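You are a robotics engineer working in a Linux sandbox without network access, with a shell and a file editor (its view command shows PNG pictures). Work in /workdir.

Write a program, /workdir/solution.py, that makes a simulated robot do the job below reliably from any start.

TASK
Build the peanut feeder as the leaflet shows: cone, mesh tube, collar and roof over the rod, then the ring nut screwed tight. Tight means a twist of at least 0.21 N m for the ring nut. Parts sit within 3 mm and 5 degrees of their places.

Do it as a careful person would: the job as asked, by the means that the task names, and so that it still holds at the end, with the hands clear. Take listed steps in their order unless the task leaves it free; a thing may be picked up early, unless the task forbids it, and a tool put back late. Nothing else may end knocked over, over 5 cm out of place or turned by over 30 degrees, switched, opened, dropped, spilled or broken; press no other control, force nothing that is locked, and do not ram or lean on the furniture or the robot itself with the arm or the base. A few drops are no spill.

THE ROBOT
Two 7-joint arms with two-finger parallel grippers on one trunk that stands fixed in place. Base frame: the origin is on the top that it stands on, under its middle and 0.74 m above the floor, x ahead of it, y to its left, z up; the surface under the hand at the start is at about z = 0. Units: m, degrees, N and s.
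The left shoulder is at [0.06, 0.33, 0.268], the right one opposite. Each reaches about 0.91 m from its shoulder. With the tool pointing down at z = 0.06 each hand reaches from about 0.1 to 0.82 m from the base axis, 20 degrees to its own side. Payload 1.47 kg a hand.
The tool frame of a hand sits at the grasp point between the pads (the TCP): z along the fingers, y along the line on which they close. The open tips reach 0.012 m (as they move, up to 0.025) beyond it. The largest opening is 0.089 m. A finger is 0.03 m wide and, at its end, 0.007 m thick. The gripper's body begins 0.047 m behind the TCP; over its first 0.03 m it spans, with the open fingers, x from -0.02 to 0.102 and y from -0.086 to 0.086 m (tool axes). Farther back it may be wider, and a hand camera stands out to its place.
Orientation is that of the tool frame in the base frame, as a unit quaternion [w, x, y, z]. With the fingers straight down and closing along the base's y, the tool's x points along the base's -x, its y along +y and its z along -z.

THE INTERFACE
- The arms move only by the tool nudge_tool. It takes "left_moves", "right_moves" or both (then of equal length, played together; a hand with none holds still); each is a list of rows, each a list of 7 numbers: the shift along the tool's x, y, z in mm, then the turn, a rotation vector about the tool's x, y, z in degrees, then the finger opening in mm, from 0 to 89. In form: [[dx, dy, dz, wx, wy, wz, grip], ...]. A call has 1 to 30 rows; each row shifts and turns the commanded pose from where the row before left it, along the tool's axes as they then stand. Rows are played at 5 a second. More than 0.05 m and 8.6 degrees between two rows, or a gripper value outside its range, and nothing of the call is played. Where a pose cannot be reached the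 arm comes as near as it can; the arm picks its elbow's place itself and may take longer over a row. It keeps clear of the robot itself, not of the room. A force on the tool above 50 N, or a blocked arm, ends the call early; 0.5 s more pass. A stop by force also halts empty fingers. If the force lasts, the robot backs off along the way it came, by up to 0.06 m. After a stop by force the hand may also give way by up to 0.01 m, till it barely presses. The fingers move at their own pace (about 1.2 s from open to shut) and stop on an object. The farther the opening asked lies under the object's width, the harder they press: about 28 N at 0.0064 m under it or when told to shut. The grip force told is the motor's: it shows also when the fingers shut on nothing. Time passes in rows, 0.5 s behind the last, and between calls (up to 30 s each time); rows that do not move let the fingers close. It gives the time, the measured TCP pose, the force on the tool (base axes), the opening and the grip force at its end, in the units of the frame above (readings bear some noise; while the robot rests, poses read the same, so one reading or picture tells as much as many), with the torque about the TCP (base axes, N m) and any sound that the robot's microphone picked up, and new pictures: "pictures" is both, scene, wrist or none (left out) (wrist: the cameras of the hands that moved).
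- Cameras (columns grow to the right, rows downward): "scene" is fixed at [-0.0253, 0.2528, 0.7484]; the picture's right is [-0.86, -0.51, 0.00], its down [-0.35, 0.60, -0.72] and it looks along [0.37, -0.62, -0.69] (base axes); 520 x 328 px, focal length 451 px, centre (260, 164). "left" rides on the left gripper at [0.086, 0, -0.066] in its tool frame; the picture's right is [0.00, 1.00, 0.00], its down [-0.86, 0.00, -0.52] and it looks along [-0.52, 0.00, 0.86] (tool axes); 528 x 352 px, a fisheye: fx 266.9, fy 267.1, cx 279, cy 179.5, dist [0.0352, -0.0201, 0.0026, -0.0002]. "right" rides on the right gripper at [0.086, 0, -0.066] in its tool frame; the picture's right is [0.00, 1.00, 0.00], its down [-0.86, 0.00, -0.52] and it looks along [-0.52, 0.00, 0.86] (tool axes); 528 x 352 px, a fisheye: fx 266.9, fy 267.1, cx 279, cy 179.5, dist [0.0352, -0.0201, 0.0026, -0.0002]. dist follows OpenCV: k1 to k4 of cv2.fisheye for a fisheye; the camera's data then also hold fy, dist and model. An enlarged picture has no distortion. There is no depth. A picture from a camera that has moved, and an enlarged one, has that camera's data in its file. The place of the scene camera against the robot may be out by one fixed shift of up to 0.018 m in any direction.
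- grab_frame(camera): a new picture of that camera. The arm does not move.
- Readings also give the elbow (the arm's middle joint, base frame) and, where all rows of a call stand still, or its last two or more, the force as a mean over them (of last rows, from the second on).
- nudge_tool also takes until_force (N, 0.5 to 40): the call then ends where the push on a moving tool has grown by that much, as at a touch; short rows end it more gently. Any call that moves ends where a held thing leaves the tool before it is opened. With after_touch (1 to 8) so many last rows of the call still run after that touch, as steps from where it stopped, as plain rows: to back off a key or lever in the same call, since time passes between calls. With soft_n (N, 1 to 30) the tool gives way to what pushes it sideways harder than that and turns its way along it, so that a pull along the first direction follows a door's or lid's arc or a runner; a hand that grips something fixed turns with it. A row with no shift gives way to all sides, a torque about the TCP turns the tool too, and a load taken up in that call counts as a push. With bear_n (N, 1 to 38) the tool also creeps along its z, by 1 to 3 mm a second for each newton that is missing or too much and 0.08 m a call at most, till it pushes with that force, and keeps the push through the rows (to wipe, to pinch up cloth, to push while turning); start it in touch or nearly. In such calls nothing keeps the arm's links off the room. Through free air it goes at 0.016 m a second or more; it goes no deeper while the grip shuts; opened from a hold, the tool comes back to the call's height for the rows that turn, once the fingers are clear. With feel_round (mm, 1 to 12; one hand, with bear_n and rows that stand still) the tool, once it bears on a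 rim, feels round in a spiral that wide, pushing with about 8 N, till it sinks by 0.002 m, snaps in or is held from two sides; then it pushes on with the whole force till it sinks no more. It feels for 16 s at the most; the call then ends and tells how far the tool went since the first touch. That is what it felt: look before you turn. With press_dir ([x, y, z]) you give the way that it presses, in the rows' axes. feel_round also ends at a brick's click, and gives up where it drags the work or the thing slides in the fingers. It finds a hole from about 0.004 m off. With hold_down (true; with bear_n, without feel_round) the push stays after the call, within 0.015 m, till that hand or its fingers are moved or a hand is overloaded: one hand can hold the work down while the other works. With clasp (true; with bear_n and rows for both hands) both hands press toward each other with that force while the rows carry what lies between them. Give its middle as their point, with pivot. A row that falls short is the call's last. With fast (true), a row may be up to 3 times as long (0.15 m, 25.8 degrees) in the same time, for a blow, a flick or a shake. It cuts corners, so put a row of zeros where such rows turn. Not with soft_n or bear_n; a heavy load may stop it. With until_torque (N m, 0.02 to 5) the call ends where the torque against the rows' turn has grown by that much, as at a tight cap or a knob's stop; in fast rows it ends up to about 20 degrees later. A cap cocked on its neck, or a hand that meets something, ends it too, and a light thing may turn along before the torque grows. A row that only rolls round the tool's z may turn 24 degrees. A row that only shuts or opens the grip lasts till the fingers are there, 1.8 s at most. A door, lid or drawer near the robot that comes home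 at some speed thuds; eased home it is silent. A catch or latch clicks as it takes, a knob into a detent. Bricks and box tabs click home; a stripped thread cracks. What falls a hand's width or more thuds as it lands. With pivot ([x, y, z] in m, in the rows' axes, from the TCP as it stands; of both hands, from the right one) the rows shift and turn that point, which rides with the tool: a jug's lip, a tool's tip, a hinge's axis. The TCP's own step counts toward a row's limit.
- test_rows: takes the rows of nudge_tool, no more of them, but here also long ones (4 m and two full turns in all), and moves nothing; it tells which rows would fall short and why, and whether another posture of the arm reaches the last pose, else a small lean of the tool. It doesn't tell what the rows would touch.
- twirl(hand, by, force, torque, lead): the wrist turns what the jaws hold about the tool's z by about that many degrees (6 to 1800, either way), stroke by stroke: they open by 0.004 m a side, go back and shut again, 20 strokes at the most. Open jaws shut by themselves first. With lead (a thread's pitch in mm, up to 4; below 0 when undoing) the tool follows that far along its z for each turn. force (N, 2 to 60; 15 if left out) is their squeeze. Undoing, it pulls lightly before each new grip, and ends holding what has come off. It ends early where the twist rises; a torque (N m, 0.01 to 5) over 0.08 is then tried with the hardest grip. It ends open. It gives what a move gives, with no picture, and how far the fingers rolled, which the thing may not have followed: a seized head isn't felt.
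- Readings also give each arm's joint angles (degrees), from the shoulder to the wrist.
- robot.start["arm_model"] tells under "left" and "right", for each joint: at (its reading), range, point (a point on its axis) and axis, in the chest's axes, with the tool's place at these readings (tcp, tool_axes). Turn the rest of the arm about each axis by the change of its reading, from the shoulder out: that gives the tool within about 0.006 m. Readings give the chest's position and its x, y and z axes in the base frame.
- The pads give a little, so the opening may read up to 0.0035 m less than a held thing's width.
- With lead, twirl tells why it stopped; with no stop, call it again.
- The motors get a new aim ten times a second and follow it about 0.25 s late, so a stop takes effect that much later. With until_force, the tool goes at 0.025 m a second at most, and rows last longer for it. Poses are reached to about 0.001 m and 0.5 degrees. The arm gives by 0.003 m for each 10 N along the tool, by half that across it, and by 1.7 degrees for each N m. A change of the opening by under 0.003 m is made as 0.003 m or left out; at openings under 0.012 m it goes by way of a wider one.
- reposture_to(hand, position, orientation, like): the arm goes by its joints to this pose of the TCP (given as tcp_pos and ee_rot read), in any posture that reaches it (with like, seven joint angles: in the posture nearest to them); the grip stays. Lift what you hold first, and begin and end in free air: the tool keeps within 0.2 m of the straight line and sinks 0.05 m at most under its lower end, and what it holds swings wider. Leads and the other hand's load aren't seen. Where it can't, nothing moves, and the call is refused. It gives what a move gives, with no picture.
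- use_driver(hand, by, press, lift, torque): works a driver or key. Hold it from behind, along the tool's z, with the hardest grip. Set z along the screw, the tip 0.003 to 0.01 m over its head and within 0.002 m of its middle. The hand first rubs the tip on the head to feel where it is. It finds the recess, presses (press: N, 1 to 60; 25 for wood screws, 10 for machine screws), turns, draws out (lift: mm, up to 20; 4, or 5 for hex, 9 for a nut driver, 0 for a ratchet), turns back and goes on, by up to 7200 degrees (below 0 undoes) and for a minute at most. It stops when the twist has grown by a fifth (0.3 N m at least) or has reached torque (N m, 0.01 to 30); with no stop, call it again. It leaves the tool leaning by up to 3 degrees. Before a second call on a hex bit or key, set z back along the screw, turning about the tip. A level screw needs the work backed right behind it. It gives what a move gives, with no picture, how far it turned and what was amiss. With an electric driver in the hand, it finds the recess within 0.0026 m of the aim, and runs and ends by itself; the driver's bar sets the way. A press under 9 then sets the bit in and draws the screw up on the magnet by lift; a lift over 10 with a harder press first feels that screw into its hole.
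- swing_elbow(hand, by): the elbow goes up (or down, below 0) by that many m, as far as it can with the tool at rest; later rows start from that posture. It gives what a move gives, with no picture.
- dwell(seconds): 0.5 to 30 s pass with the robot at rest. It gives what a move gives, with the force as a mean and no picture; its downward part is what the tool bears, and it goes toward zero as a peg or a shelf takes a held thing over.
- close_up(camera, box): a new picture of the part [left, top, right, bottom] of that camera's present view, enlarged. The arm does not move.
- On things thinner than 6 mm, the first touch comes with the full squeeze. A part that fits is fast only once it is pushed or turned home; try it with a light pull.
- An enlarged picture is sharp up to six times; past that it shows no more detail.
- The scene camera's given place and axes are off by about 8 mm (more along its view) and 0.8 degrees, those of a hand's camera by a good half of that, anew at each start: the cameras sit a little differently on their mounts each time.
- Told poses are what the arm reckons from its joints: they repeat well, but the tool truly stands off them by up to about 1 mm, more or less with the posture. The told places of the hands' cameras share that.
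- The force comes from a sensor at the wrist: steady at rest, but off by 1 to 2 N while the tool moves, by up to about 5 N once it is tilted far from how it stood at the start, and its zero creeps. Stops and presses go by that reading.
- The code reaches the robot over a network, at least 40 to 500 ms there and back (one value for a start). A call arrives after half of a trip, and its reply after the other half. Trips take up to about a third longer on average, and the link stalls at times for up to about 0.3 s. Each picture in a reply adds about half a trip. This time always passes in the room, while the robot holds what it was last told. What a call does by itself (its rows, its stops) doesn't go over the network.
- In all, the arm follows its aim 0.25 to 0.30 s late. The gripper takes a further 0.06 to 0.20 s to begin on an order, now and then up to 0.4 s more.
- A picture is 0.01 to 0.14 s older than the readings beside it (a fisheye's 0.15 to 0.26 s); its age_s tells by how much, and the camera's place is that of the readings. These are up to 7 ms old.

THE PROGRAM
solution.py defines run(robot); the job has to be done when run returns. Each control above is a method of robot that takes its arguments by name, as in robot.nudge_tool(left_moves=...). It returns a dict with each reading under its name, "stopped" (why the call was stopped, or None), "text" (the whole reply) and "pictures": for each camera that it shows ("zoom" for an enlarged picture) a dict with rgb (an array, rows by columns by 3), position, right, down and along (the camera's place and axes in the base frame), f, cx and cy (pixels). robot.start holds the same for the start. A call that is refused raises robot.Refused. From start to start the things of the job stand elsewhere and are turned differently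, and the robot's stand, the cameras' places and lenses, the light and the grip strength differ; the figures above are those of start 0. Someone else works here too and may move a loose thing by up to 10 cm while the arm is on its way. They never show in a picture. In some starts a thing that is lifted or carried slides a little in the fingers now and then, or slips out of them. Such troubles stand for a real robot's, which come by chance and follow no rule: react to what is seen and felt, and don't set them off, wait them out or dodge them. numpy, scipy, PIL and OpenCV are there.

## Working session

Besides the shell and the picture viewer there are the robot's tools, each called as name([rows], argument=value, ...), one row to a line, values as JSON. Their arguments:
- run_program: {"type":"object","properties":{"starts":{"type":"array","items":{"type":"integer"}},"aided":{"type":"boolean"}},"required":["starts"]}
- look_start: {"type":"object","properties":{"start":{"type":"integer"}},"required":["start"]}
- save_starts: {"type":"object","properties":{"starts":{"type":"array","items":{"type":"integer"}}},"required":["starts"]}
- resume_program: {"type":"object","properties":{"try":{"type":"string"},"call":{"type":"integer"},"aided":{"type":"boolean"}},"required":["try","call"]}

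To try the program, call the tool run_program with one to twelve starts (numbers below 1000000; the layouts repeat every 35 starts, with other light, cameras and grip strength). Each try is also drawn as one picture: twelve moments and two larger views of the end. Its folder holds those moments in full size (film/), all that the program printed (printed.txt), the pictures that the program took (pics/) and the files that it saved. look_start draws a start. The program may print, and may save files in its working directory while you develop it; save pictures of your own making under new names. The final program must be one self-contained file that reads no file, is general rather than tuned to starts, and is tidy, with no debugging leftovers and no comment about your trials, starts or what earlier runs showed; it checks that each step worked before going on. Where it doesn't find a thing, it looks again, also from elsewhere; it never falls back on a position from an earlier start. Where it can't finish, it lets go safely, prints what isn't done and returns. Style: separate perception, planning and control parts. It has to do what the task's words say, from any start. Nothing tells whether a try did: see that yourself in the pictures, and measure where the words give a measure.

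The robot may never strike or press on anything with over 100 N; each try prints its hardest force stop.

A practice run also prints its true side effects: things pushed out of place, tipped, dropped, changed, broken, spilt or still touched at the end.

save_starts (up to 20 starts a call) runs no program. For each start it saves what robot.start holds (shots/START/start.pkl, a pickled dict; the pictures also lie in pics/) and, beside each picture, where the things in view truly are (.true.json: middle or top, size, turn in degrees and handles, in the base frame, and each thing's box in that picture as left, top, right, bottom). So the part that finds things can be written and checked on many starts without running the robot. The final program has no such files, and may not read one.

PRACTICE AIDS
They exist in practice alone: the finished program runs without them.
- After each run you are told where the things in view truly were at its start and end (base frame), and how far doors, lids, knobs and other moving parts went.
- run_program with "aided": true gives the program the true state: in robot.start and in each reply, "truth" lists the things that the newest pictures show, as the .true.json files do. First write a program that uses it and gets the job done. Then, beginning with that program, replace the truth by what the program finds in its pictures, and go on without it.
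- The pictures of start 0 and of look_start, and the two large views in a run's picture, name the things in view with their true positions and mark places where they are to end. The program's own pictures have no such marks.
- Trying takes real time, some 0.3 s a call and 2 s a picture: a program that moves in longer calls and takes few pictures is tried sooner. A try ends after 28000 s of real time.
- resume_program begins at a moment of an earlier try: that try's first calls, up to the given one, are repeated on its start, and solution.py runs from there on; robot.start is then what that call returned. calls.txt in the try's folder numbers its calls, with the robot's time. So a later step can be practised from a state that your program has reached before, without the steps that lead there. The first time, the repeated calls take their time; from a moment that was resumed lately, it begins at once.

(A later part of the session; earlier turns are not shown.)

```bash
cd /workdir && cat src/50_arm* src/55_room*
```

```text
# ----------------------------------------------------------------------------------------------
# Planning: the arm
#
# A pose is [x, y, z, yaw, lean, bank]: the grasp point, the side on which the camera stands, how
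# far the hand leans over to that side, and how far the line on which the fingers close is tipped.
# ----------------------------------------------------------------------------------------------

def tool_axes(poses):
    yaw, lean, bank = np.moveaxis(np.radians(poses)[..., -3:, None], -2, 0)
    side = np.concatenate([np.cos(yaw), np.sin(yaw), 0 * yaw], axis=-1)
    closing = np.cos(bank) * np.cross(side, UP) - np.sin(bank) * UP
    down = np.cross(side, closing)
    return np.stack([np.cos(lean) * side + np.sin(lean) * down, closing, np.cos(lean) * down - np.sin(lean) * side], axis=-1)


def tool_frame(pose):
    return Frame(np.array(pose[:3]), tool_axes(pose))


def lean_and_bank(up):
    """The hand's angles at which a direction, given in tool axes, points up."""
    return np.degrees([np.arctan2(-up[0], -up[2]), np.arctan2(-up[1], np.hypot(up[0], up[2]))])


def pose_with(tool_point, at, yaw, lean, bank=0.0):
    """The pose(s) in which a point given in tool axes lies at `at`."""
    angles = np.stack(np.broadcast_arrays(yaw, lean, bank), axis=-1)
    p = at - (tool_axes(angles) @ np.asarray(tool_point)[..., None])[..., 0]
    return np.concatenate(np.broadcast_arrays(p, angles), axis=-1)


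def raised(pose, by):
    return pose + np.multiply.outer(by, [0, 0, 1, 0, 0, 0])


def yawed(pose, by):
    return pose + np.multiply.outer(by, [0, 0, 0, 1, 0, 0])


def drawn_back(pose, by):
    """The pose(s) moved back along the fingers."""
    back = np.array(pose, float)
    back[..., :3] -= by * tool_axes(back)[..., 2]
    return back


# Each link as a chain of points with a radius: the right arm with all joints at zero, from its foot.
LINKS = [
    (1, 0.050, [(0, 0, 0.268), (0, 0.08, 0.268)]),
    (2, 0.045, [(0, 0.08, 0.3), (0, 0.08, 0.37), (0, 0, 0.39), (0, 0, 0.47)]),
    (3, 0.048, [(0, 0, 0.47), (0.0525, 0, 0.561)]),
    (4, 0.045, [(0.0525, 0, 0.561), (0.0525, -0.085, 0.561), (-0.025, -0.085, 0.65), (-0.025, 0, 0.66),
                (-0.025, 0, 0.74)]),
    (5, 0.034, [(-0.025, 0, 0.74), (-0.025, -0.075, 0.82), (-0.025, -0.075, 0.9035)]),
    (6, 0.044, [(-0.025, -0.06, 0.9035), (-0.025, 0, 0.9035), (-0.101, 0, 0.88), (-0.101, 0, 0.98)]),
]


class ArmModel:
    """Kinematics of one arm, for many postures at once (joint angles in radians)."""

    def __init__(self, start, side):
        model, chest = start["arm_model"][side], np.array(start["chest position"])
        self.limits = np.radians(model["range"])
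        self.points, self.axes = model["point"] + chest, unit(np.array(model["axis"], float))
        self.tool = Frame(model["tcp"] + chest, Rotation.from_matrix(np.transpose(model["tool_axes"])).as_matrix())
        R, t = (a[0] for a in self.links(-np.radians([model["at"]])))
        self.points = np.einsum("jab,jb->ja", R[:7], self.points) + t[:7]
        self.axes = np.einsum("jab,jb->ja", R[:7], self.axes)
        self.tool = Frame(t[7], R[7]) @ self.tool
        self.foot = self.points[0] * [1, 1, 0]
        self.shoulder_height = self.points[1, 2]
        spheres = [(link, radius, *p) for link, radius, chain in LINKS for a, b in zip(chain, chain[1:])
                   for p in np.linspace(a, b, int(np.linalg.norm(np.subtract(a, b)) / 0.04) + 2)]
        spheres = np.unique(np.round(spheres, 4), axis=0)
        self.sphere_links, self.sphere_radii = spheres[:, 0].astype(int), spheres[:, 1]
        self.sphere_middles = spheres[:, 2:] + self.foot

    def links(self, q):
        """Rotation and shift of each link from where it is with all joints at zero."""
        R, t = [np.tile(np.eye(3), (len(q), 1, 1))], [np.zeros((len(q), 3))]
        for point, axis, angle in zip(self.points, self.axes, q.T):
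            K = np.cross(np.eye(3), axis)
            joint = np.eye(3) + np.multiply.outer(np.sin(angle), K) + np.multiply.outer(1 - np.cos(angle), K @ K)
            t.append(t[-1] + (R[-1] @ (point - joint @ point)[..., None])[..., 0])
            R.append(R[-1] @ joint)
        return np.stack(R, axis=1), np.stack(t, axis=1)

    def follow(self, q, poses, rounds=3, elbow=None):
        """The least joint motion that takes the tool to the poses, and by how much it falls short.

        With `elbow`, the elbow is also swung to that angle.
        """
        wanted = tool_axes(poses)
        for _ in range(rounds):
            R, t = self.links(q)
            p = R[:, 7] @ self.tool.p + t[:, 7]
            twist = 0.5 * np.cross(R[:, 7] @ self.tool.R, wanted, axis=1).sum(axis=2)
            error = np.hstack([poses[:, :3] - p, twist])
            short = np.linalg.norm(error * [1, 1, 1, 0.2, 0.2, 0.2], axis=1)
            axes = np.einsum("njab,jb->nja", R[:, :7], self.axes)
            joints = np.einsum("njab,jb->nja", R[:, :7], self.points) + t[:, :7]
            Jt = np.concatenate([np.cross(axes, p[:, None] - joints), axes], axis=2)
            if elbow is not None:
                angle, onward = self.elbow(q)
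                slope = np.einsum("nja,na->nj", np.cross(axes, joints[:, 3:4] - joints), unit(onward)) * (np.arange(7) < 3)
                Jt = np.concatenate([Jt, slope[..., None]], axis=2)
                error = np.column_stack([error, np.radians(elbow - angle) * np.linalg.norm(onward, axis=1)])
            step = Jt @ np.linalg.solve(Jt.transpose(0, 2, 1) @ Jt + 2e-5 * np.eye(error.shape[1]), error[..., None])
            q = q + np.clip(step[..., 0], -0.4, 0.4)
        return q, short

    def elbow(self, q):
        """How far the elbow has swung to the left about the line of shoulder and wrist, and its way on per radian."""
        R, t = self.links(q)
        elbow, wrist = (R[:, j] @ self.points[j] + t[:, j] - self.foot - self.shoulder_height * UP for j in (3, 5))
        left, onward = unit(np.cross(UP, wrist)), np.cross(elbow, unit(wrist))
        return np.degrees(np.arctan2(np.sum(elbow * left, axis=1), np.sum(onward * left, axis=1))), onward

    def at_rest(self, azimuth):
        """Postures with the elbow up and the hand pointing down, and their poses."""
        q = np.tile(np.radians([0, -10, 0, 120, 0, 70, 0]), (len(azimuth), 1))
        q[:, 0] = np.radians(azimuth)
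        R, t = self.links(q)
        return q, np.column_stack([R[:, 7] @ self.tool.p + t[:, 7], np.outer(azimuth, [1, 0, 0])])

    def joint_room(self, q):
        """Degrees left to the nearest joint limit."""
        return np.degrees(np.minimum(q - self.limits[:, 0], self.limits[:, 1] - q).min(axis=1))

    def tool_at(self, q):
        R, t = self.links(q[None])
        return Frame(t[0, 7], R[0, 7]) @ self.tool

    def points_at(self, q, on_tool):
        """The middles of the links' spheres, and points given in tool axes."""
        R, t = self.links(q)
        return (np.einsum("nsab,sb->nsa", R[:, self.sphere_links], self.sphere_middles) + t[:, self.sphere_links],
                np.einsum("nab,sb->nsa", R[:, 7], self.tool.outer(on_tool)) + t[:, 7:])

    def polar(self, poses):
        out = np.array(poses, float)
        offset = out[..., :3] - self.foot
        out[..., 0], out[..., 1] = np.hypot(offset[..., 0], offset[..., 1]), bearing(offset)
        return out

    def cartesian(self, polar):
        out = np.array(polar, float)
        angle = np.radians(polar[..., 1])
        out[..., 0] = self.foot[0] + polar[..., 0] * np.cos(angle)
        out[..., 1] = self.foot[1] + polar[..., 0] * np.sin(angle)
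        return out

    def unwound(self, stretches):
        """Stretches with whole turns taken off their yaws, so that the wrist begins each within its range."""
        first = self.polar(stretches[..., :1, :])
        twist = first[..., 3] - first[..., 1]
        return yawed(stretches, wrap(twist) - twist)

    def between(self, a, b, share):
        """Poses on the way from `a` to `b` that swings round the arm's foot."""
        return self.cartesian((1 - share) * self.polar(a) + share * self.polar(b))


# ----------------------------------------------------------------------------------------------
# Planning: what is in the way
# ----------------------------------------------------------------------------------------------

LEFT_PARKED = np.array([0.35, 0.33, 0.36, 200.0, 0.0, 0.0])
ELBOW_ANGLES = (0, 20, -20, 40, -40, 60, 80)
TIGHT, BLOCKED = 3.0, 100.0


def segment_distance(points, a, b):
    a, b = np.asarray(a, float), np.asarray(b, float)
    share = np.clip((points - a) @ (b - a) / ((b - a) @ (b - a)), 0, 1)
    return np.linalg.norm(points - a - share[..., None] * (b - a), axis=-1)


def cylinder_distance(points, foot, radius, height):
    out = np.hypot(points[..., 0] - foot[0], points[..., 1] - foot[1]) - radius
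    above = points[..., 2] - height
    return np.hypot(np.maximum(out, 0), np.maximum(above, 0)) + np.minimum(np.maximum(out, above), 0)


@dataclass
class Room:
    """What is known of the surroundings.

    `places` holds the dish and the loose parts; `stack` lists what rides on the dish, with heights.
    The parts in `upset` may have fallen, so they may lie anywhere and in any way.
    """
    right_wall: float
    front_wall: float
    leaflets: list = field(default_factory=list)
    bare: np.ndarray = None
    places: dict = field(default_factory=dict)
    stack: list = field(default_factory=lambda: [(DISH, 0.0), (ROD, 0.0)])
    last_seen: dict = field(default_factory=dict)
    upset: set = field(default_factory=set)

    def lose(self, shape, place=None):
        """Forget a thing's place, but keep it, or else the given one, as the first at which to search."""
        place = self.places.pop(shape, place)
        if place:
            self.last_seen[shape] = place.outer(shape.middle) * [1, 1, 0]

    def layers(self, shape):
        return self.stack if shape is DISH else [(shape, 0.0)]

    def bodies(self, without=None):
        return [(layer, place @ Frame(height * UP)) for shape, place in self.places.items() if shape is not without
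                for layer, height in self.layers(shape)]

    def furniture_distance(self, points):
        x, y = points[..., 0], points[..., 1]
        door_frame = 0.04 * ramp(x, 0.0, -0.06)
        camera_pole = segment_distance(points, (-0.01, 0, 0), (-0.2, 0, 0.7)) - 0.06
        left_arm = segment_distance(points, (0.0, 0.36, 0.4), LEFT_PARKED[:3] + 0.1 * UP) - 0.14
        return np.min([y - self.right_wall - door_frame, self.front_wall - x, camera_pole, left_arm]
                      + [leaflet.distance(points) for leaflet in self.leaflets], axis=0)

    def parts_distance(self, points, shapes):
        """Distance to the nearest of these things, up to 0.08."""
        distance = np.full(points.shape[:-1], 0.08)
        for shape in set(shapes) & set(self.places):
            for layer, height in self.layers(shape):
                local = self.places[shape].inner(points) - height * UP
                near = np.linalg.norm(local - layer.middle, axis=-1) < layer.reach + 0.08
                distance[near] = np.minimum(distance[near], layer.distance(local[near]))
        return distance

    def spots_for(self, shape):
        """Points of the table where a part may be; only one that has fallen may lie on another."""
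        spots = GRID[(GRID[..., 0] > -0.06) & (GRID[..., 1] < 0.25)]
        spots = spots[(spots[:, 0] < self.front_wall) & (spots[:, 1] > self.right_wall)]
        for other, place in self.places.items():
            if other is not shape and shape not in self.upset:
                gap = np.linalg.norm((spots - place.outer(other.middle))[:, :2], axis=1)
                spots = spots[gap > 0.8 * max(other.radius, shape.radius)]
        return spots

    def clearings(self, foot, near, radius):
        """A few points of bare table, each with a cost: best are roomy ones, close by and in easy reach of the arm."""
        space = cv2.distanceTransform(self.bare.astype(np.uint8), cv2.DIST_L2, 3)[::3, ::3].ravel() * CELL
        spots = GRID[::3, ::3].reshape(-1, 3)
        space = np.min([space, self.parts_distance(spots + 0.01 * UP, self.places),
                        self.furniture_distance(spots) - 0.06], axis=0)
        costs = 200 * np.maximum(min(radius + 0.04, 0.08) - space, 0) + 3 * np.linalg.norm((spots - near)[:, :2], axis=1)
        costs += 30 * np.maximum(np.abs(np.linalg.norm(spots - foot, axis=1) - 0.31) - 0.07, 0)
        for _ in range(4):
            best = np.argmin(costs)
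            yield spots[best], costs[best]
            costs[np.linalg.norm(spots - spots[best], axis=1) < 0.06] = np.inf


@dataclass
class Load:
    """What the hand is like on a stretch: its opening, and what it holds and where (in tool axes)."""
    opening: float
    shape: Shape = None
    seat: Frame = None

    def spheres(self):
        if self.shape is None:
            return np.zeros((0, 4))
        size = min(self.shape.radius, self.shape.height / 2)
        middles = [(self.shape.radius - size) * heading(angle) + z * UP for angle in range(0, 360, 45)
                   for z in np.linspace(size, self.shape.height - size, 3)]
        middles = self.seat.outer(np.unique(np.round(middles, 4), axis=0))
        return np.column_stack([middles, np.full(len(middles), 1.15 * size)])

    @property
    def upright(self):
        """The hand's lean and bank at which the held part stands upright."""
        return lean_and_bank(self.seat.R[:, 2])

    def depth(self, poses):
        """How far hand and load reach down below the grasp point."""
        spheres = np.vstack([hand_spheres(self.opening), self.spheres()])
        return (spheres[:, 3] - tool_axes(poses)[..., 2, :] @ spheres[:, :3].T).max(axis=-1)


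@dataclass
class Route:
    """A way to the stretch with this number: through corners for the tool, or through postures."""
    cost: float
    number: int
    stretch: np.ndarray
    corners: np.ndarray = None
    postures: np.ndarray = None


class Planner:
    """Chooses ways for the whole arm by playing many candidates on its model."""

    def __init__(self, arm, room):
        self.arm, self.room = arm, room

    def passing_height(self, load, poses):
        """The height of the grasp point at which hand and load pass above the feeder."""
        top = max(height + shape.height for shape, height in self.room.stack)
        return top + load.depth(poses) + (0.025 if load.shape else 0.012)

    def slacks(self, q, load, touching=(), floor=0.0):
        """For each posture, the room to spare on several counts (below 0: too tight).

        The pads and the load may meet the table and the things in `touching`; the rest has to keep above `floor`.
        """
        arm, room = self.arm, self.room
        local = np.vstack([hand_spheres(load.opening), load.spheres()])
        links, hand = arm.points_at(q, local[:, :3])
        outer, inner = arm.sphere_links >= 5, arm.sphere_links <= 2
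        front = np.concatenate([hand, links[:, outer]], axis=1)
        radii = np.concatenate([local[:, 3], arm.sphere_radii[outer]])
        body = np.ones(len(radii), bool)
        body[:PAD_SPHERES] = body[len(local) - len(load.spheres()):len(local)] = False
        column = np.minimum(cylinder_distance(front, arm.foot, 0.048, arm.shoulder_height),
                            cylinder_distance(front, arm.foot, 0.066, 0.012))
        upper_arm = np.linalg.norm(front[:, PAD_SPHERES:, None] - links[:, None, inner], axis=-1)
        upper_arm -= radii[PAD_SPHERES:, None] + arm.sphere_radii[inner]
        return {
            "arm and furniture": (room.furniture_distance(links) - arm.sphere_radii).min(axis=1) - 0.01,
            "hand and furniture": (room.furniture_distance(hand) - local[:, 3]).min(axis=1) - 0.005,
            "hand and parts": 2 * ((room.parts_distance(front, set(room.places) - set(touching)) - radii).min(axis=1) - 0.003),
            "hand and its work": 8 * (room.parts_distance(front[:, body], touching) - radii[body]).min(axis=1),
            "hand and table": 3 * ((front[:, body, 2] - radii[body]).min(axis=1) - floor - 0.002),
            "hand and column": (column - radii).min(axis=1) - 0.005,
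            "hand and upper arm": upper_arm.min(axis=(1, 2)) + 0.015,
            "joints": 0.003 * (arm.joint_room(q) - 3),
        }

    def least_slack(self, q, load, touching=(), grace=0.0, floor=0.0):
        return np.min(np.array(list(self.slacks(q, load, touching, floor).values())) + grace, axis=0)

    def play(self, q, ways, load, touching=(), grace=0.0):
        """Follow ways (candidate, corner, pose) from `q`: the end postures and the least slack on each."""
        q = np.array(np.broadcast_to(q, (len(ways), 7)))
        least = np.ones(len(ways))
        for a, b in zip(ways.transpose(1, 0, 2), ways.transpose(1, 0, 2)[1:]):
            size = np.abs(self.arm.polar(b) - self.arm.polar(a)) / [0.05, 15, 0.05, 18, 15, 15]
            steps = np.maximum(np.ceil(size.max(axis=1)), 1)
            for step in range(1, int(steps.max()) + 1):
                i = np.flatnonzero((step <= steps) & (least > -0.03))
                if len(i):
                    poses = self.arm.between(a[i], b[i], step / steps[i, None])
                    q[i], short = self.arm.follow(q[i], poses)
                    slack = self.least_slack(q[i], load, touching, grace)
                    least[i] = np.minimum(least[i], np.where(short < 0.004, slack, -1.0))
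        return q, least

    def is_open(self, q, way, load, touching=()):
        """Whether the arm gets along a way without using up all its margins."""
        return self.play(q, np.array([way]), load, touching)[1][0] > -0.008

    def postures(self, stretches, load, touching=()):
        """A posture in which to begin each stretch of corners, and the stretch's cost.

        If all are tight with the elbow up, other places of the elbow are tried.
        """
        stretches = self.arm.unwound(np.concatenate([stretches[:, :1], stretches], axis=1))
        q, rest = self.arm.at_rest(self.arm.polar(stretches[:, 0])[:, 1])
        for share in np.linspace(0, 1, 9)[1:]:
            q, _ = self.arm.follow(q, self.arm.between(rest, stretches[:, 0], share), rounds=2)
        best, costs = q.copy(), tightness(self.play(q, stretches, load, touching)[1])
        for elbow in ELBOW_ANGLES if costs.min() > TIGHT else ():
            swung = self.arm.follow(q, stretches[:, 0], rounds=8, elbow=elbow)[0]
            others = 1 + tightness(self.play(swung, stretches, load, touching)[1])
            best[others < costs], costs = swung[others < costs], np.minimum(others, costs)
        return best, costs

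    def rate(self, stretches, load, touching=()):
        return self.postures(stretches, load, touching)[1]

    def ways(self, start, goal, load):
        """Candidate corners from `start` to `goal` that pass above everything on the table."""
        a, b = self.arm.polar(start), self.arm.polar(goal)
        b[3] = b[1] + wrap(b[3] - b[1])
        yaws = [b[3]] if abs(b[3] - b[1]) < 150 else [b[3], b[3] - 360 * np.sign(b[3] - b[1])]
        heights = self.passing_height(load, np.linspace(a, b, 5))
        for yaw, radius, extra, timing in itertools.product(yaws, (None, 0.24, 0.32, 0.4), (0.0, 0.08), (0, 1, 2)):
            b[3] = yaw
            first, second = a.copy(), b.copy()
            if timing == 1:
                first[3:] = a[1] + b[3] - b[1], *b[4:]
            if timing == 2:
                second[3:] = b[1] + a[3] - a[1], *a[4:]
            for corner in (first, second):
                corner[0] = radius or corner[0]
                corner[2] = max(corner[2], heights.max() + extra)
            yield self.arm.cartesian(np.array([a, raised(a, max(heights[0] - a[2], 0)), first, second, b]))

    def route(self, q, start, stretches, costs, load, touching=()):
        """The best safe route to the beginning of one of the stretches.

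        It leads the tool through corners or, where that is tight, the joints through postures.
        Where the arm already stands too tight, a route may be as tight, but no worse.
        """
        grace = np.maximum(0.004 - np.array(list(self.slacks(q[None], load).values())), 0)
        numbers = [i for i in np.argsort(costs)[:6] if costs[i] < BLOCKED]
        if not numbers:
            raise NoWay("no room for the arm")
        options = [(way, yawed(stretches[i], way[-1, 3] - stretches[i, 0, 3]), i)
                   for i in numbers for way in self.ways(start, stretches[i, 0], load)]
        ways, onward, goals = map(np.array, zip(*options))
        change = np.abs(np.diff(ways, axis=1))
        seconds = np.maximum(np.linalg.norm(change[..., :3], axis=-1) / 0.17, np.linalg.norm(change[..., 3:], axis=-1) / 35)
        arrived, slack = self.play(q, ways, load, grace=grace)
        tight = tightness(slack) + 0.5 * tightness(self.play(arrived, onward, load, touching)[1])
        totals = costs[goals] + tight + 0.05 * seconds.sum(axis=1)
        k = np.argmin(totals)
        best = Route(totals[k], goals[k], onward[k], corners=ways[k, 1:])
        if tight[k] > TIGHT or totals[k] > costs.min() + 2 * TIGHT:
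            for i, goal, cramped in zip(numbers, *self.postures(stretches[numbers], load, touching)):
                least = costs[i] + 0.5 * cramped + 1.5
                if least < best.cost:
                    postures, cost = self.by_joints(q, goal, load, grace)
                    route = Route(least + cost, i, self.arm.unwound(stretches[i]), postures=postures)
                    best = min(best, route, key=lambda option: option.cost)
        if best.cost > BLOCKED:
            raise NoWay("no safe way for the arm")
        return best

    def by_joints(self, q, goal, load, grace):
        """Postures from `q` to `goal` by way of one of many drawn at random, and the cost of that."""
        draw, middle = np.random.default_rng(0), (q + goal) / 2
        tools = [self.arm.tool_at(posture).p for posture in (q, goal)]
        rests = self.arm.at_rest(draw.uniform(-20, 20, 400) + bearing(np.mean(tools, axis=0) - self.arm.foot))[0]
        rests[:, 6] = middle[6]
        vias = middle + draw.random((400, 1)) * (rests - middle) + draw.random((400, 1)) * draw.normal(0, 0.7, (400, 7))
        floor = min(tools[0][2], tools[1][2], 0.16) - 0.06
        lengths = np.abs(vias - q).max(axis=1) + np.abs(vias - goal).max(axis=1)
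        kept = np.argsort(0.3 * lengths + tightness(self.least_slack(vias, load, grace=grace, floor=floor)))[:50]
        ways = np.concatenate([np.linspace(q, vias[kept], 21)[1:], np.linspace(vias[kept], goal, 21)[1:]])
        slack = self.least_slack(ways.reshape(-1, 7), load, grace=grace, floor=floor).reshape(40, -1).min(axis=0)
        costs = 0.3 * lengths[kept] + tightness(slack)
        return np.array([vias[kept[np.argmin(costs)]], goal]), costs.min()

    def climbed(self, poses, load, slant=1.0):
        """The poses taken up to passing height, `slant` times as slantwise as the fingers point, or as is wise."""
        height = np.maximum(self.passing_height(load, poses) - poses[..., 2], 0.01)[..., None]
        back = -tool_axes(poses)[..., 2]
        aside = slant * back[..., :2] / np.maximum(back[..., 2:], 0.75)
        return poses + height * np.concatenate([aside, np.broadcast_to([1, 0, 0, 0], (*aside.shape[:-1], 4))], axis=-1)

    def way_up(self, q, start, load):
        """Corners that take the hand from the table to passing height: straight up, or along the fingers."""
        clear = raised(start, 0.02) if load.shape else drawn_back(start, 0.03)
        ways = np.array([[clear, self.climbed(clear, load, slant)] for slant in (0, 0.5, 1)])
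        q = self.arm.follow(q[None], clear[None])[0]
        return ways[np.argmin(tightness(self.play(q, ways, load)[1]) + [0, 0.2, 0.4])]


def tightness(slack):
    """The cost of having little room to spare."""
    return 4 * ramp(slack, 0.04, 0.0) ** 2 + (slack <= 0) * (3 - slack) * BLOCKED
```

```bash
cd /workdir && cat src/60_grips* src/70_hand* src/75_eyes*
```

```text
# ----------------------------------------------------------------------------------------------
# Planning: how to take a part and bring it to the rod
# ----------------------------------------------------------------------------------------------

YAWS = np.arange(-180.0, 180.0, 15.0)
LAST_STRETCH = 0.05
RELEASE = 0.016
CLEAR_OF_RING = 0.04
STROKE = 90.0
DETOUR = 12.0


@dataclass
class Grip:
    """The fingers on one of a part's handles, with the hand at a yaw and a lean."""
    part: Part
    handle: Handle
    yaw: float
    lean: float

    @property
    def opening(self):
        return self.handle.width + (0.013 if self.handle.kind == "rim" else 0.02)

    @property
    def detour(self):
        """What it costs if the part has to be laid down and taken again before it can go over the rod."""
        return DETOUR * (self.handle in self.part.spare)

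    def caught(self, opening):
        """Whether fingers that have shut to this opening hold the handle; edges sink into the pads."""
        width = self.handle.width
        return max(width - 0.0055, 0.3 * width) < opening < width + 0.003

    def angles(self, place):
        """The hand's angles, squared up to the part where that matters."""
        closing = self.handle.closing(place)
        return self.yaw + (0 if closing is None else wrap(bearing(closing) + 90 - self.yaw, 90)), self.lean, 0.0

    def seatings(self, place):
        """Poses for the shut fingers, and how well the handle lies on the pads in each.

        That is below 0 where the fingers would meet the table or the rest of the part, or close askew.
        """
        handle, tip, angles = self.handle, finger_reach(self.handle.width), self.angles(place)
        contacts = place.outer(np.outer(np.linspace(*handle.span, 5), UP))
        across, depth = np.meshgrid(np.arange(-0.016, 0.0161, 0.001), np.arange(0, 0.0145, 0.0005))
        poses = pose_with(np.column_stack([across.ravel(), 0 * across.ravel(), tip - depth.ravel()]), contacts[2], *angles)
        R = tool_axes(angles)
        edges = [(x, 0) for x in np.linspace(-1, 1, 13)] + [(x, back) for x in (-1, 1) for back in (0.004, 0.01, 0.018)]
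        outline = poses[:, None, :3] + np.array([(PAD_HALF_WIDTH * x, handle.width / 2 + 0.001, tip - back) for x, back in edges]) @ R.T
        closing = handle.closing(place)
        clear = (outline[..., 2].min(axis=1) > 0.0004) & (closing is None or abs(closing[2]) < 0.25)
        clear &= self.part.distance(place.inner(outline)).min(axis=1) > 0.0009
        local = (contacts - poses[:, None, :3]) @ R
        margins = np.minimum(0.6 * (PAD_HALF_WIDTH - np.abs(local[..., 0])), tip - local[..., 2])
        return poses, np.where(clear, np.sqrt(np.clip(margins / 0.009, 0, 1)).mean(axis=1) - np.abs(across.ravel()) - depth.ravel(), -1)

    def pose(self, place):
        poses, firmness = self.seatings(place)
        return poses[np.argmax(firmness)]

    def firmness(self, place):
        return self.seatings(place)[1].max()

    def squared(self, seat):
        """The part's place in tool axes once the pads have pushed its handle into line."""
        axis, held_at = unit(seat.R[:, 2] * [1, 0, 1]), self.handle.span.mean() * UP
        R = turn(np.degrees(np.cross(seat.R[:, 2], axis))) @ seat.R
        return Frame(seat.outer(held_at) * [1, 0, 1] - R @ held_at, R)


class Pinch(Grip):
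    """The fingers on both faces of an overturned roof, at the highest point of its rim."""

    def seatings(self, place):
        (r1, z1), (r0, z0) = self.part.profile[1:3]
        spoke = unit((place.R.T @ heading(self.yaw + 90) if place.on_end else place.R[2]) * [1, 1, 0])
        rim, outward = place.outer(r1 * spoke + z1 / 2 * UP), place.R @ ((r1 - r0) * spoke + (z1 - z0) * UP)
        yaw = self.yaw + wrap(bearing(outward) + 90 - self.yaw, 90)
        bank = np.clip(np.degrees(np.arctan2(outward @ heading(yaw - 90), outward[2])), -45, 45)
        return pose_with([0, 0, finger_reach(0) - 0.016], rim, yaw, 0.0, bank)[None], np.array([0.5])

    def squared(self, seat):
        return seat


def possible_grips(part, place):
    """Families of grips; in each the part sits alike in the hand."""
    standing = place.tilt < 45
    leans = (-30, -15, 0, 10, 20, 28, 35, 42, 50) if standing else (-60, -52, -45, -35, -25, -15, -8, 0, 8, 15, 25, 35, 45)
    families = []
    for handle in part.handles + part.spare * (not standing):
        kind, own_leans = (Pinch, [0]) if handle.kind == "shell" else (Grip, leans)
        closing = handle.closing(place)
        if closing is None:
            families += [[kind(part, handle, yaw, lean) for yaw in YAWS] for lean in own_leans]
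        else:
            families += [[kind(part, handle, bearing(closing) + side, lean)] for side in (-90, 90) for lean in own_leans]
    return families


def descents(planner, load, at, yaws, lean, bank):
    """Stretches that bring the held part's foot straight down to a point."""
    poses = pose_with(load.seat.p, at, yaws, lean, bank)
    return np.stack([planner.climbed(raised(poses, 0.015), load, slant=0), poses], axis=1)


def threadings(planner, load):
    """Stretches that bring the held part upright down the rod to its seat, and their costs.

    With the camera hanging under the hand, the rod cannot be seen.
    """
    seat = planner.room.places[DISH].outer(load.shape.seat * UP)
    stretches = descents(planner, load, seat, YAWS, *load.upright)
    opened = Load(load.shape.handles[0].width + RELEASE, load.shape, load.seat)
    return stretches, planner.rate(stretches, opened, [DISH]) + DETOUR * (load.upright[0] > 65)


def turnings(load, grip):
    """The hand's leans and banks for laying a part down, with a cost for not laying it as it usually rests."""
    angles = np.array([(0, 0, a) if isinstance(grip, Pinch) else (0, a, 0) for a in range(-70, 71, 5)], float)
    ups = tool_axes(angles)[:, 2] @ load.seat.R
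    usual = load.shape.lying(load.shape.rests[0], 0).R[2]
    costs = np.degrees(np.arccos(np.clip(np.maximum(ups @ usual, ups @ (usual * [1, -1, 1])), -1, 1))) / 12
    return angles[:, 1:], costs + (np.abs(angles).max(axis=1) / 50) ** 2


def grip_choices(planner, part):
    """Grips on a part with their approaches and costs; those that do not reach the rod cost `DETOUR` more."""
    place, choices = planner.room.places[part], []
    for family in possible_grips(part, place):
        grip, firmness = family[0], family[0].firmness(place)
        if firmness < 0.25 or any(cost < grip.detour for *_, cost in choices):
            continue
        poses, hand = np.array([grip.pose(place) for grip in family]), Load(grip.opening)
        near = drawn_back(poses, LAST_STRETCH)
        stretches = np.stack([planner.climbed(near, hand), near, poses], axis=1)
        costs = planner.rate(stretches, hand, [part]) + 8 * max(0.7 - firmness, 0)
        load = Load(grip.opening, part, tool_frame(poses[0]).inverse() @ place)
        onward = DETOUR + turnings(load, grip)[1].min()
        if costs.min() < BLOCKED and not grip.detour:
            onward = min(threadings(planner, load)[1].min(), onward)
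        if place.tilt < 45:
            costs += abs(grip.lean - part.lean) / 12
        elif not grip.detour:
            costs += abs(abs(grip.lean) - part.lean) / 10
        choices += zip(family, stretches, costs + onward)
    if not choices:
        raise NoWay(f"the fingers find no hold on the {part.name}")
    grips, stretches, costs = zip(*choices)
    return grips, np.array(stretches), np.array(costs)


def layings(planner, load, grip, near):
    """Stretches that set the held part down in a clearing, turned so that it is easy to take again."""
    shape, (tilts, tilt_costs) = load.shape, turnings(load, grip)
    stretches, costs = [], []
    for (clearing, cost), k in itertools.product(planner.room.clearings(planner.arm.foot, near, shape.reach),
                                                 np.argsort(tilt_costs)[:7:2]):
        rest = Frame(np.zeros(3), tool_axes([0, *tilts[k]]) @ load.seat.R)
        foot = -(rest.R @ shape.middle) * [1, 1, 0] - (shape.skin() @ rest.R[2]).min() * UP
        stretches.append(descents(planner, load, clearing + np.array([turn(yaw * UP) @ foot for yaw in YAWS]), YAWS, *tilts[k]))
        astray = wrap(bearing(rest.R[:, 2]) + YAWS - bearing(clearing - planner.arm.foot))
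        costs.append(cost + tilt_costs[k] + (not rest.on_end) * np.abs(astray) / 30)
    stretches = np.concatenate(stretches)
    stretches = np.concatenate([stretches, drawn_back(stretches[:, 1:], 0.03)], axis=1)
    return stretches, np.concatenate(costs) + planner.rate(stretches, load)


def draggings(planner, part):
    """Stretches that bring the shut fingertips down on a part and draw them some way toward a clearing."""
    place, hand = planner.room.places[part], Load(0.0)
    top = place.outer(part.middle) * [1, 1, 0] + place.outer(part.skin())[:, 2].max() * UP
    stretches, costs = [], []
    for (clearing, cost), share, bank in itertools.product(
            planner.room.clearings(planner.arm.foot, top, part.reach), (0, 0.4, 0.8), (0, 35, -35, 50, -50)):
        way = unit((clearing - top) * [1, 1, 0])
        touch = pose_with([0, 0, finger_reach(0)], top + share * part.radius * way, YAWS[::2], 0.0, bank)
        above = raised(touch, 0.02)
        stretches.append(np.stack([planner.climbed(above, hand), above, touch, touch + [*(0.07 * way), 0, 0, 0]], axis=1))
        costs.append(np.full(len(touch), cost + 3 * share + abs(bank) / 30))
    stretches = np.concatenate(stretches)
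    return stretches, np.concatenate(costs) + planner.rate(stretches, hand, [part])


def screwing_pose(feeder, yaw, foot_height):
    """The hand above the nut, its fingertips just clear of the nut's body."""
    return pose_with([0, 0, finger_reach(0.005)], feeder.outer((foot_height + NUT.profile[-1, 1] + 0.002) * UP), yaw, 0.0)


def strokes(planner):
    """Stretches that come down over the nut and turn through one stroke, and their costs."""
    poses = screwing_pose(planner.room.places[DISH], YAWS, NUT.seat)
    stretches = np.stack([raised(poses, 0.06), poses, yawed(poses, -STROKE)], axis=1)
    return stretches, planner.rate(stretches, Load(CLEAR_OF_RING), [DISH])


def viewpoints(planner, camera, load, point, yaw, lean, distance, above_axis):
    """Poses that show a point `above_axis` degrees up in the picture; they cost more the less they are as wished."""
    turns, leans, nearer = np.array(list(itertools.product(
        range(-180, 180, 20), (0, -12, 12, -25, 25, -45), (0, 0.06, -0.05, -0.1)))).T
    ray = turn([above_axis, 0, 0])[:, 2]
    poses = pose_with(camera.outer(np.outer(distance - nearer, ray)), point, yaw + turns, lean + leans)
    too_low = np.maximum(planner.passing_height(load, poses) - poses[:, 2], 0)
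    poses = raised(poses, too_low)[:, None]
    cramped = ramp(planner.arm.polar(poses)[:, 0, 0], 0.18, 0.05) + ramp(poses[:, 0, 0] - planner.arm.foot[0], 0.02, -0.1)
    costs = np.abs(turns) / 50 + np.abs(leans) / 15 + np.abs(nearer) * 8 + 3 * cramped + 60 * too_low
    return poses, costs + planner.rate(poses, load)


# ----------------------------------------------------------------------------------------------
# Control
# ----------------------------------------------------------------------------------------------

IDLE_OPENING = 0.014
PRESS = 25.0
TIGHT_TWIST = 0.32


class Hand:
    """One arm's readings and moves."""

    def __init__(self, robot, side, arm):
        self.robot, self.side, self.arm = robot, side, arm
        self.pose = np.array([0, 0, 0, -180.0 if side == "right" else 180.0, 0, 0])
        self.note(robot.start)
        self.asked_opening = min(self.opening, 0.089)
        self.held = None

    @property
    def load(self):
        return self.held or Load(self.asked_opening)

    def note(self, reply):
        def read(name):
            return np.array(reply[f"{self.side}_{name}"], float)

        self.reply = reply
        self.frame = Frame(read("tcp_pos"), Rotation.from_quat(np.roll(read("ee_rot"), -1)).as_matrix())
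        yaw = self.pose[3] + wrap(bearing(self.frame.R[:, 1]) + 90 - self.pose[3])
        self.pose = np.array([*self.frame.p, yaw, *lean_and_bank(self.frame.R[2])])
        self.q = np.radians(read("joint angles"))
        self.force, self.torque = read("contact_force"), read("ft_torque")
        self.opening = float(read("grip_width"))
        return reply["stopped"]

    def rows(self, poses):
        rows, last = [], self.frame
        for frame in map(tool_frame, poses):
            step = last.inverse() @ frame
            spin = Rotation.from_matrix(step.R).as_rotvec(degrees=True)
            rows.append([*(1000 * step.p).tolist(), *spin.tolist(), 1000 * float(self.asked_opening)])
            last = frame
        return rows

    def send(self, rows, **options):
        return self.note(self.robot.nudge_tool(**{f"{self.side}_moves": rows}, **options))

    def follow(self, poses, **options):
        """Go through the poses; returns why the arm stopped early, or None."""
        for first in range(0, len(poses), 30):
            some = poses[first:first + 30]
            rows = self.rows(some)
            self.pose[3] = some[len(some) // 2][3]
            stopped = self.send(rows, **options)
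            if stopped:
                return stopped
        return None

    def steps(self, corners, shift=0.035, spin=7.0):
        """Poses from here through the corners, swinging round the arm's foot."""
        poses = [self.pose]
        for corner in corners:
            fine = self.arm.between(poses[-1], corner, np.linspace(0, 1, 21)[:, None])
            change = np.abs(np.diff(fine, axis=0)).max(axis=0) * 20
            count = int(max(np.linalg.norm(change[:3]) / shift, np.linalg.norm(change[3:]) / spin)) + 1
            poses += list(self.arm.between(poses[-1], corner, np.arange(1, count + 1)[:, None] / count))
        return poses[1:]

    def line(self, pose, shift=0.03, **options):
        """Go straight to a pose nearby."""
        change = pose - self.pose
        change[3] = wrap(change[3])
        count = int(max(np.linalg.norm(change[:3]) / shift, np.linalg.norm(change[3:]) / 7.0)) + 1
        return self.follow(np.linspace(self.pose, self.pose + change, count + 1)[1:], **options)

    def is_at(self, pose, within=0.004):
        return np.linalg.norm((pose - self.pose)[:3]) < within and np.abs(wrap((pose - self.pose)[3:])).max() < 2

    def roll(self, angle, step, shift=(0, 0, 0), **options):
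        """Turn about the fingers' direction, clockwise seen from behind."""
        count = max(int(np.ceil(abs(angle) / step)), 2)
        rows = np.tile([0, 0, 0, 0, 0, angle / count, 1000 * self.asked_opening], (count, 1))
        rows[0, :3] = 1000 * np.asarray(shift) @ self.frame.R
        return self.send(rows.tolist(), **options)

    def go_by_joints(self, postures):
        """Go through postures in short hops; returns why the arm did not, or None."""
        for first, last in zip([self.q, *postures], postures):
            for q in np.linspace(first, last, int(np.abs(last - first).max() / 0.4) + 2)[1:]:
                frame = self.arm.tool_at(q)
                try:
                    stopped = self.note(self.robot.reposture_to(
                        hand=self.side, position=frame.p.tolist(), like=np.degrees(q).tolist(),
                        orientation=np.roll(Rotation.from_matrix(frame.R).as_quat(), 1).tolist()))
                except self.robot.Refused as refusal:
                    stopped = str(refusal)
                if stopped:
                    return stopped
        return None

    def set_fingers(self, opening):
        self.asked_opening = opening
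        self.send([[0.0] * 6 + [1000 * float(opening)]])


class Eyes:
    """The hand's camera: takes pictures and keeps the correction of its mount."""

    def __init__(self, robot, hand):
        self.robot, self.hand = robot, hand
        data = robot.start["pictures"][hand.side]
        self.wood = wood_colour(data["rgb"])
        self.mount = Frame(np.zeros(3))
        self.certainty = np.diag(np.repeat([0.006, np.radians(0.8)], 3) ** -2.0)
        self.first = self.develop(data)
        self.told_in_hand = hand.frame.inverse() @ self.first.told

    def develop(self, data):
        picture = Picture(data, self.mount, self.wood)
        margin = 0.0006 + 2 * np.sqrt(np.linalg.inv(self.certainty).diagonal()[:3].max())
        for box in finger_boxes(self.hand.opening, min(margin, 0.007)):
            picture.cover(self.hand.frame.outer(box))
        return picture

    @property
    def in_hand(self):
        return self.told_in_hand @ self.mount

    def picture(self):
        return self.develop(self.robot.grab_frame(camera=self.hand.side)["pictures"][self.hand.side])

    def close_up(self, bodies, margin):
        """An enlarged picture that takes in the bodies, given as (shape, place)."""
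        lens = self.first.lens
        points = np.vstack([place.outer(shape.skin(margin)) for shape, place in bodies])
        uv = np.clip(lens.project((self.hand.frame @ self.in_hand).inner(points)), 0, lens.size)
        size = np.clip(np.ptp(uv, axis=0).max(), 60, lens.size.min())
        corner = np.clip((uv.min(axis=0) + uv.max(axis=0) - size) / 2, 0, lens.size - size)
        reply = self.robot.close_up(camera=self.hand.side, box=[int(v) for v in (*corner, *(corner + size))])
        return self.develop(reply["pictures"]["zoom"])

    def fit(self, things, pictures, reach, obstacles=(), shifts=()):
        return Fit(things, pictures, self.mount, self.certainty, obstacles).run(reach, shifts)
```

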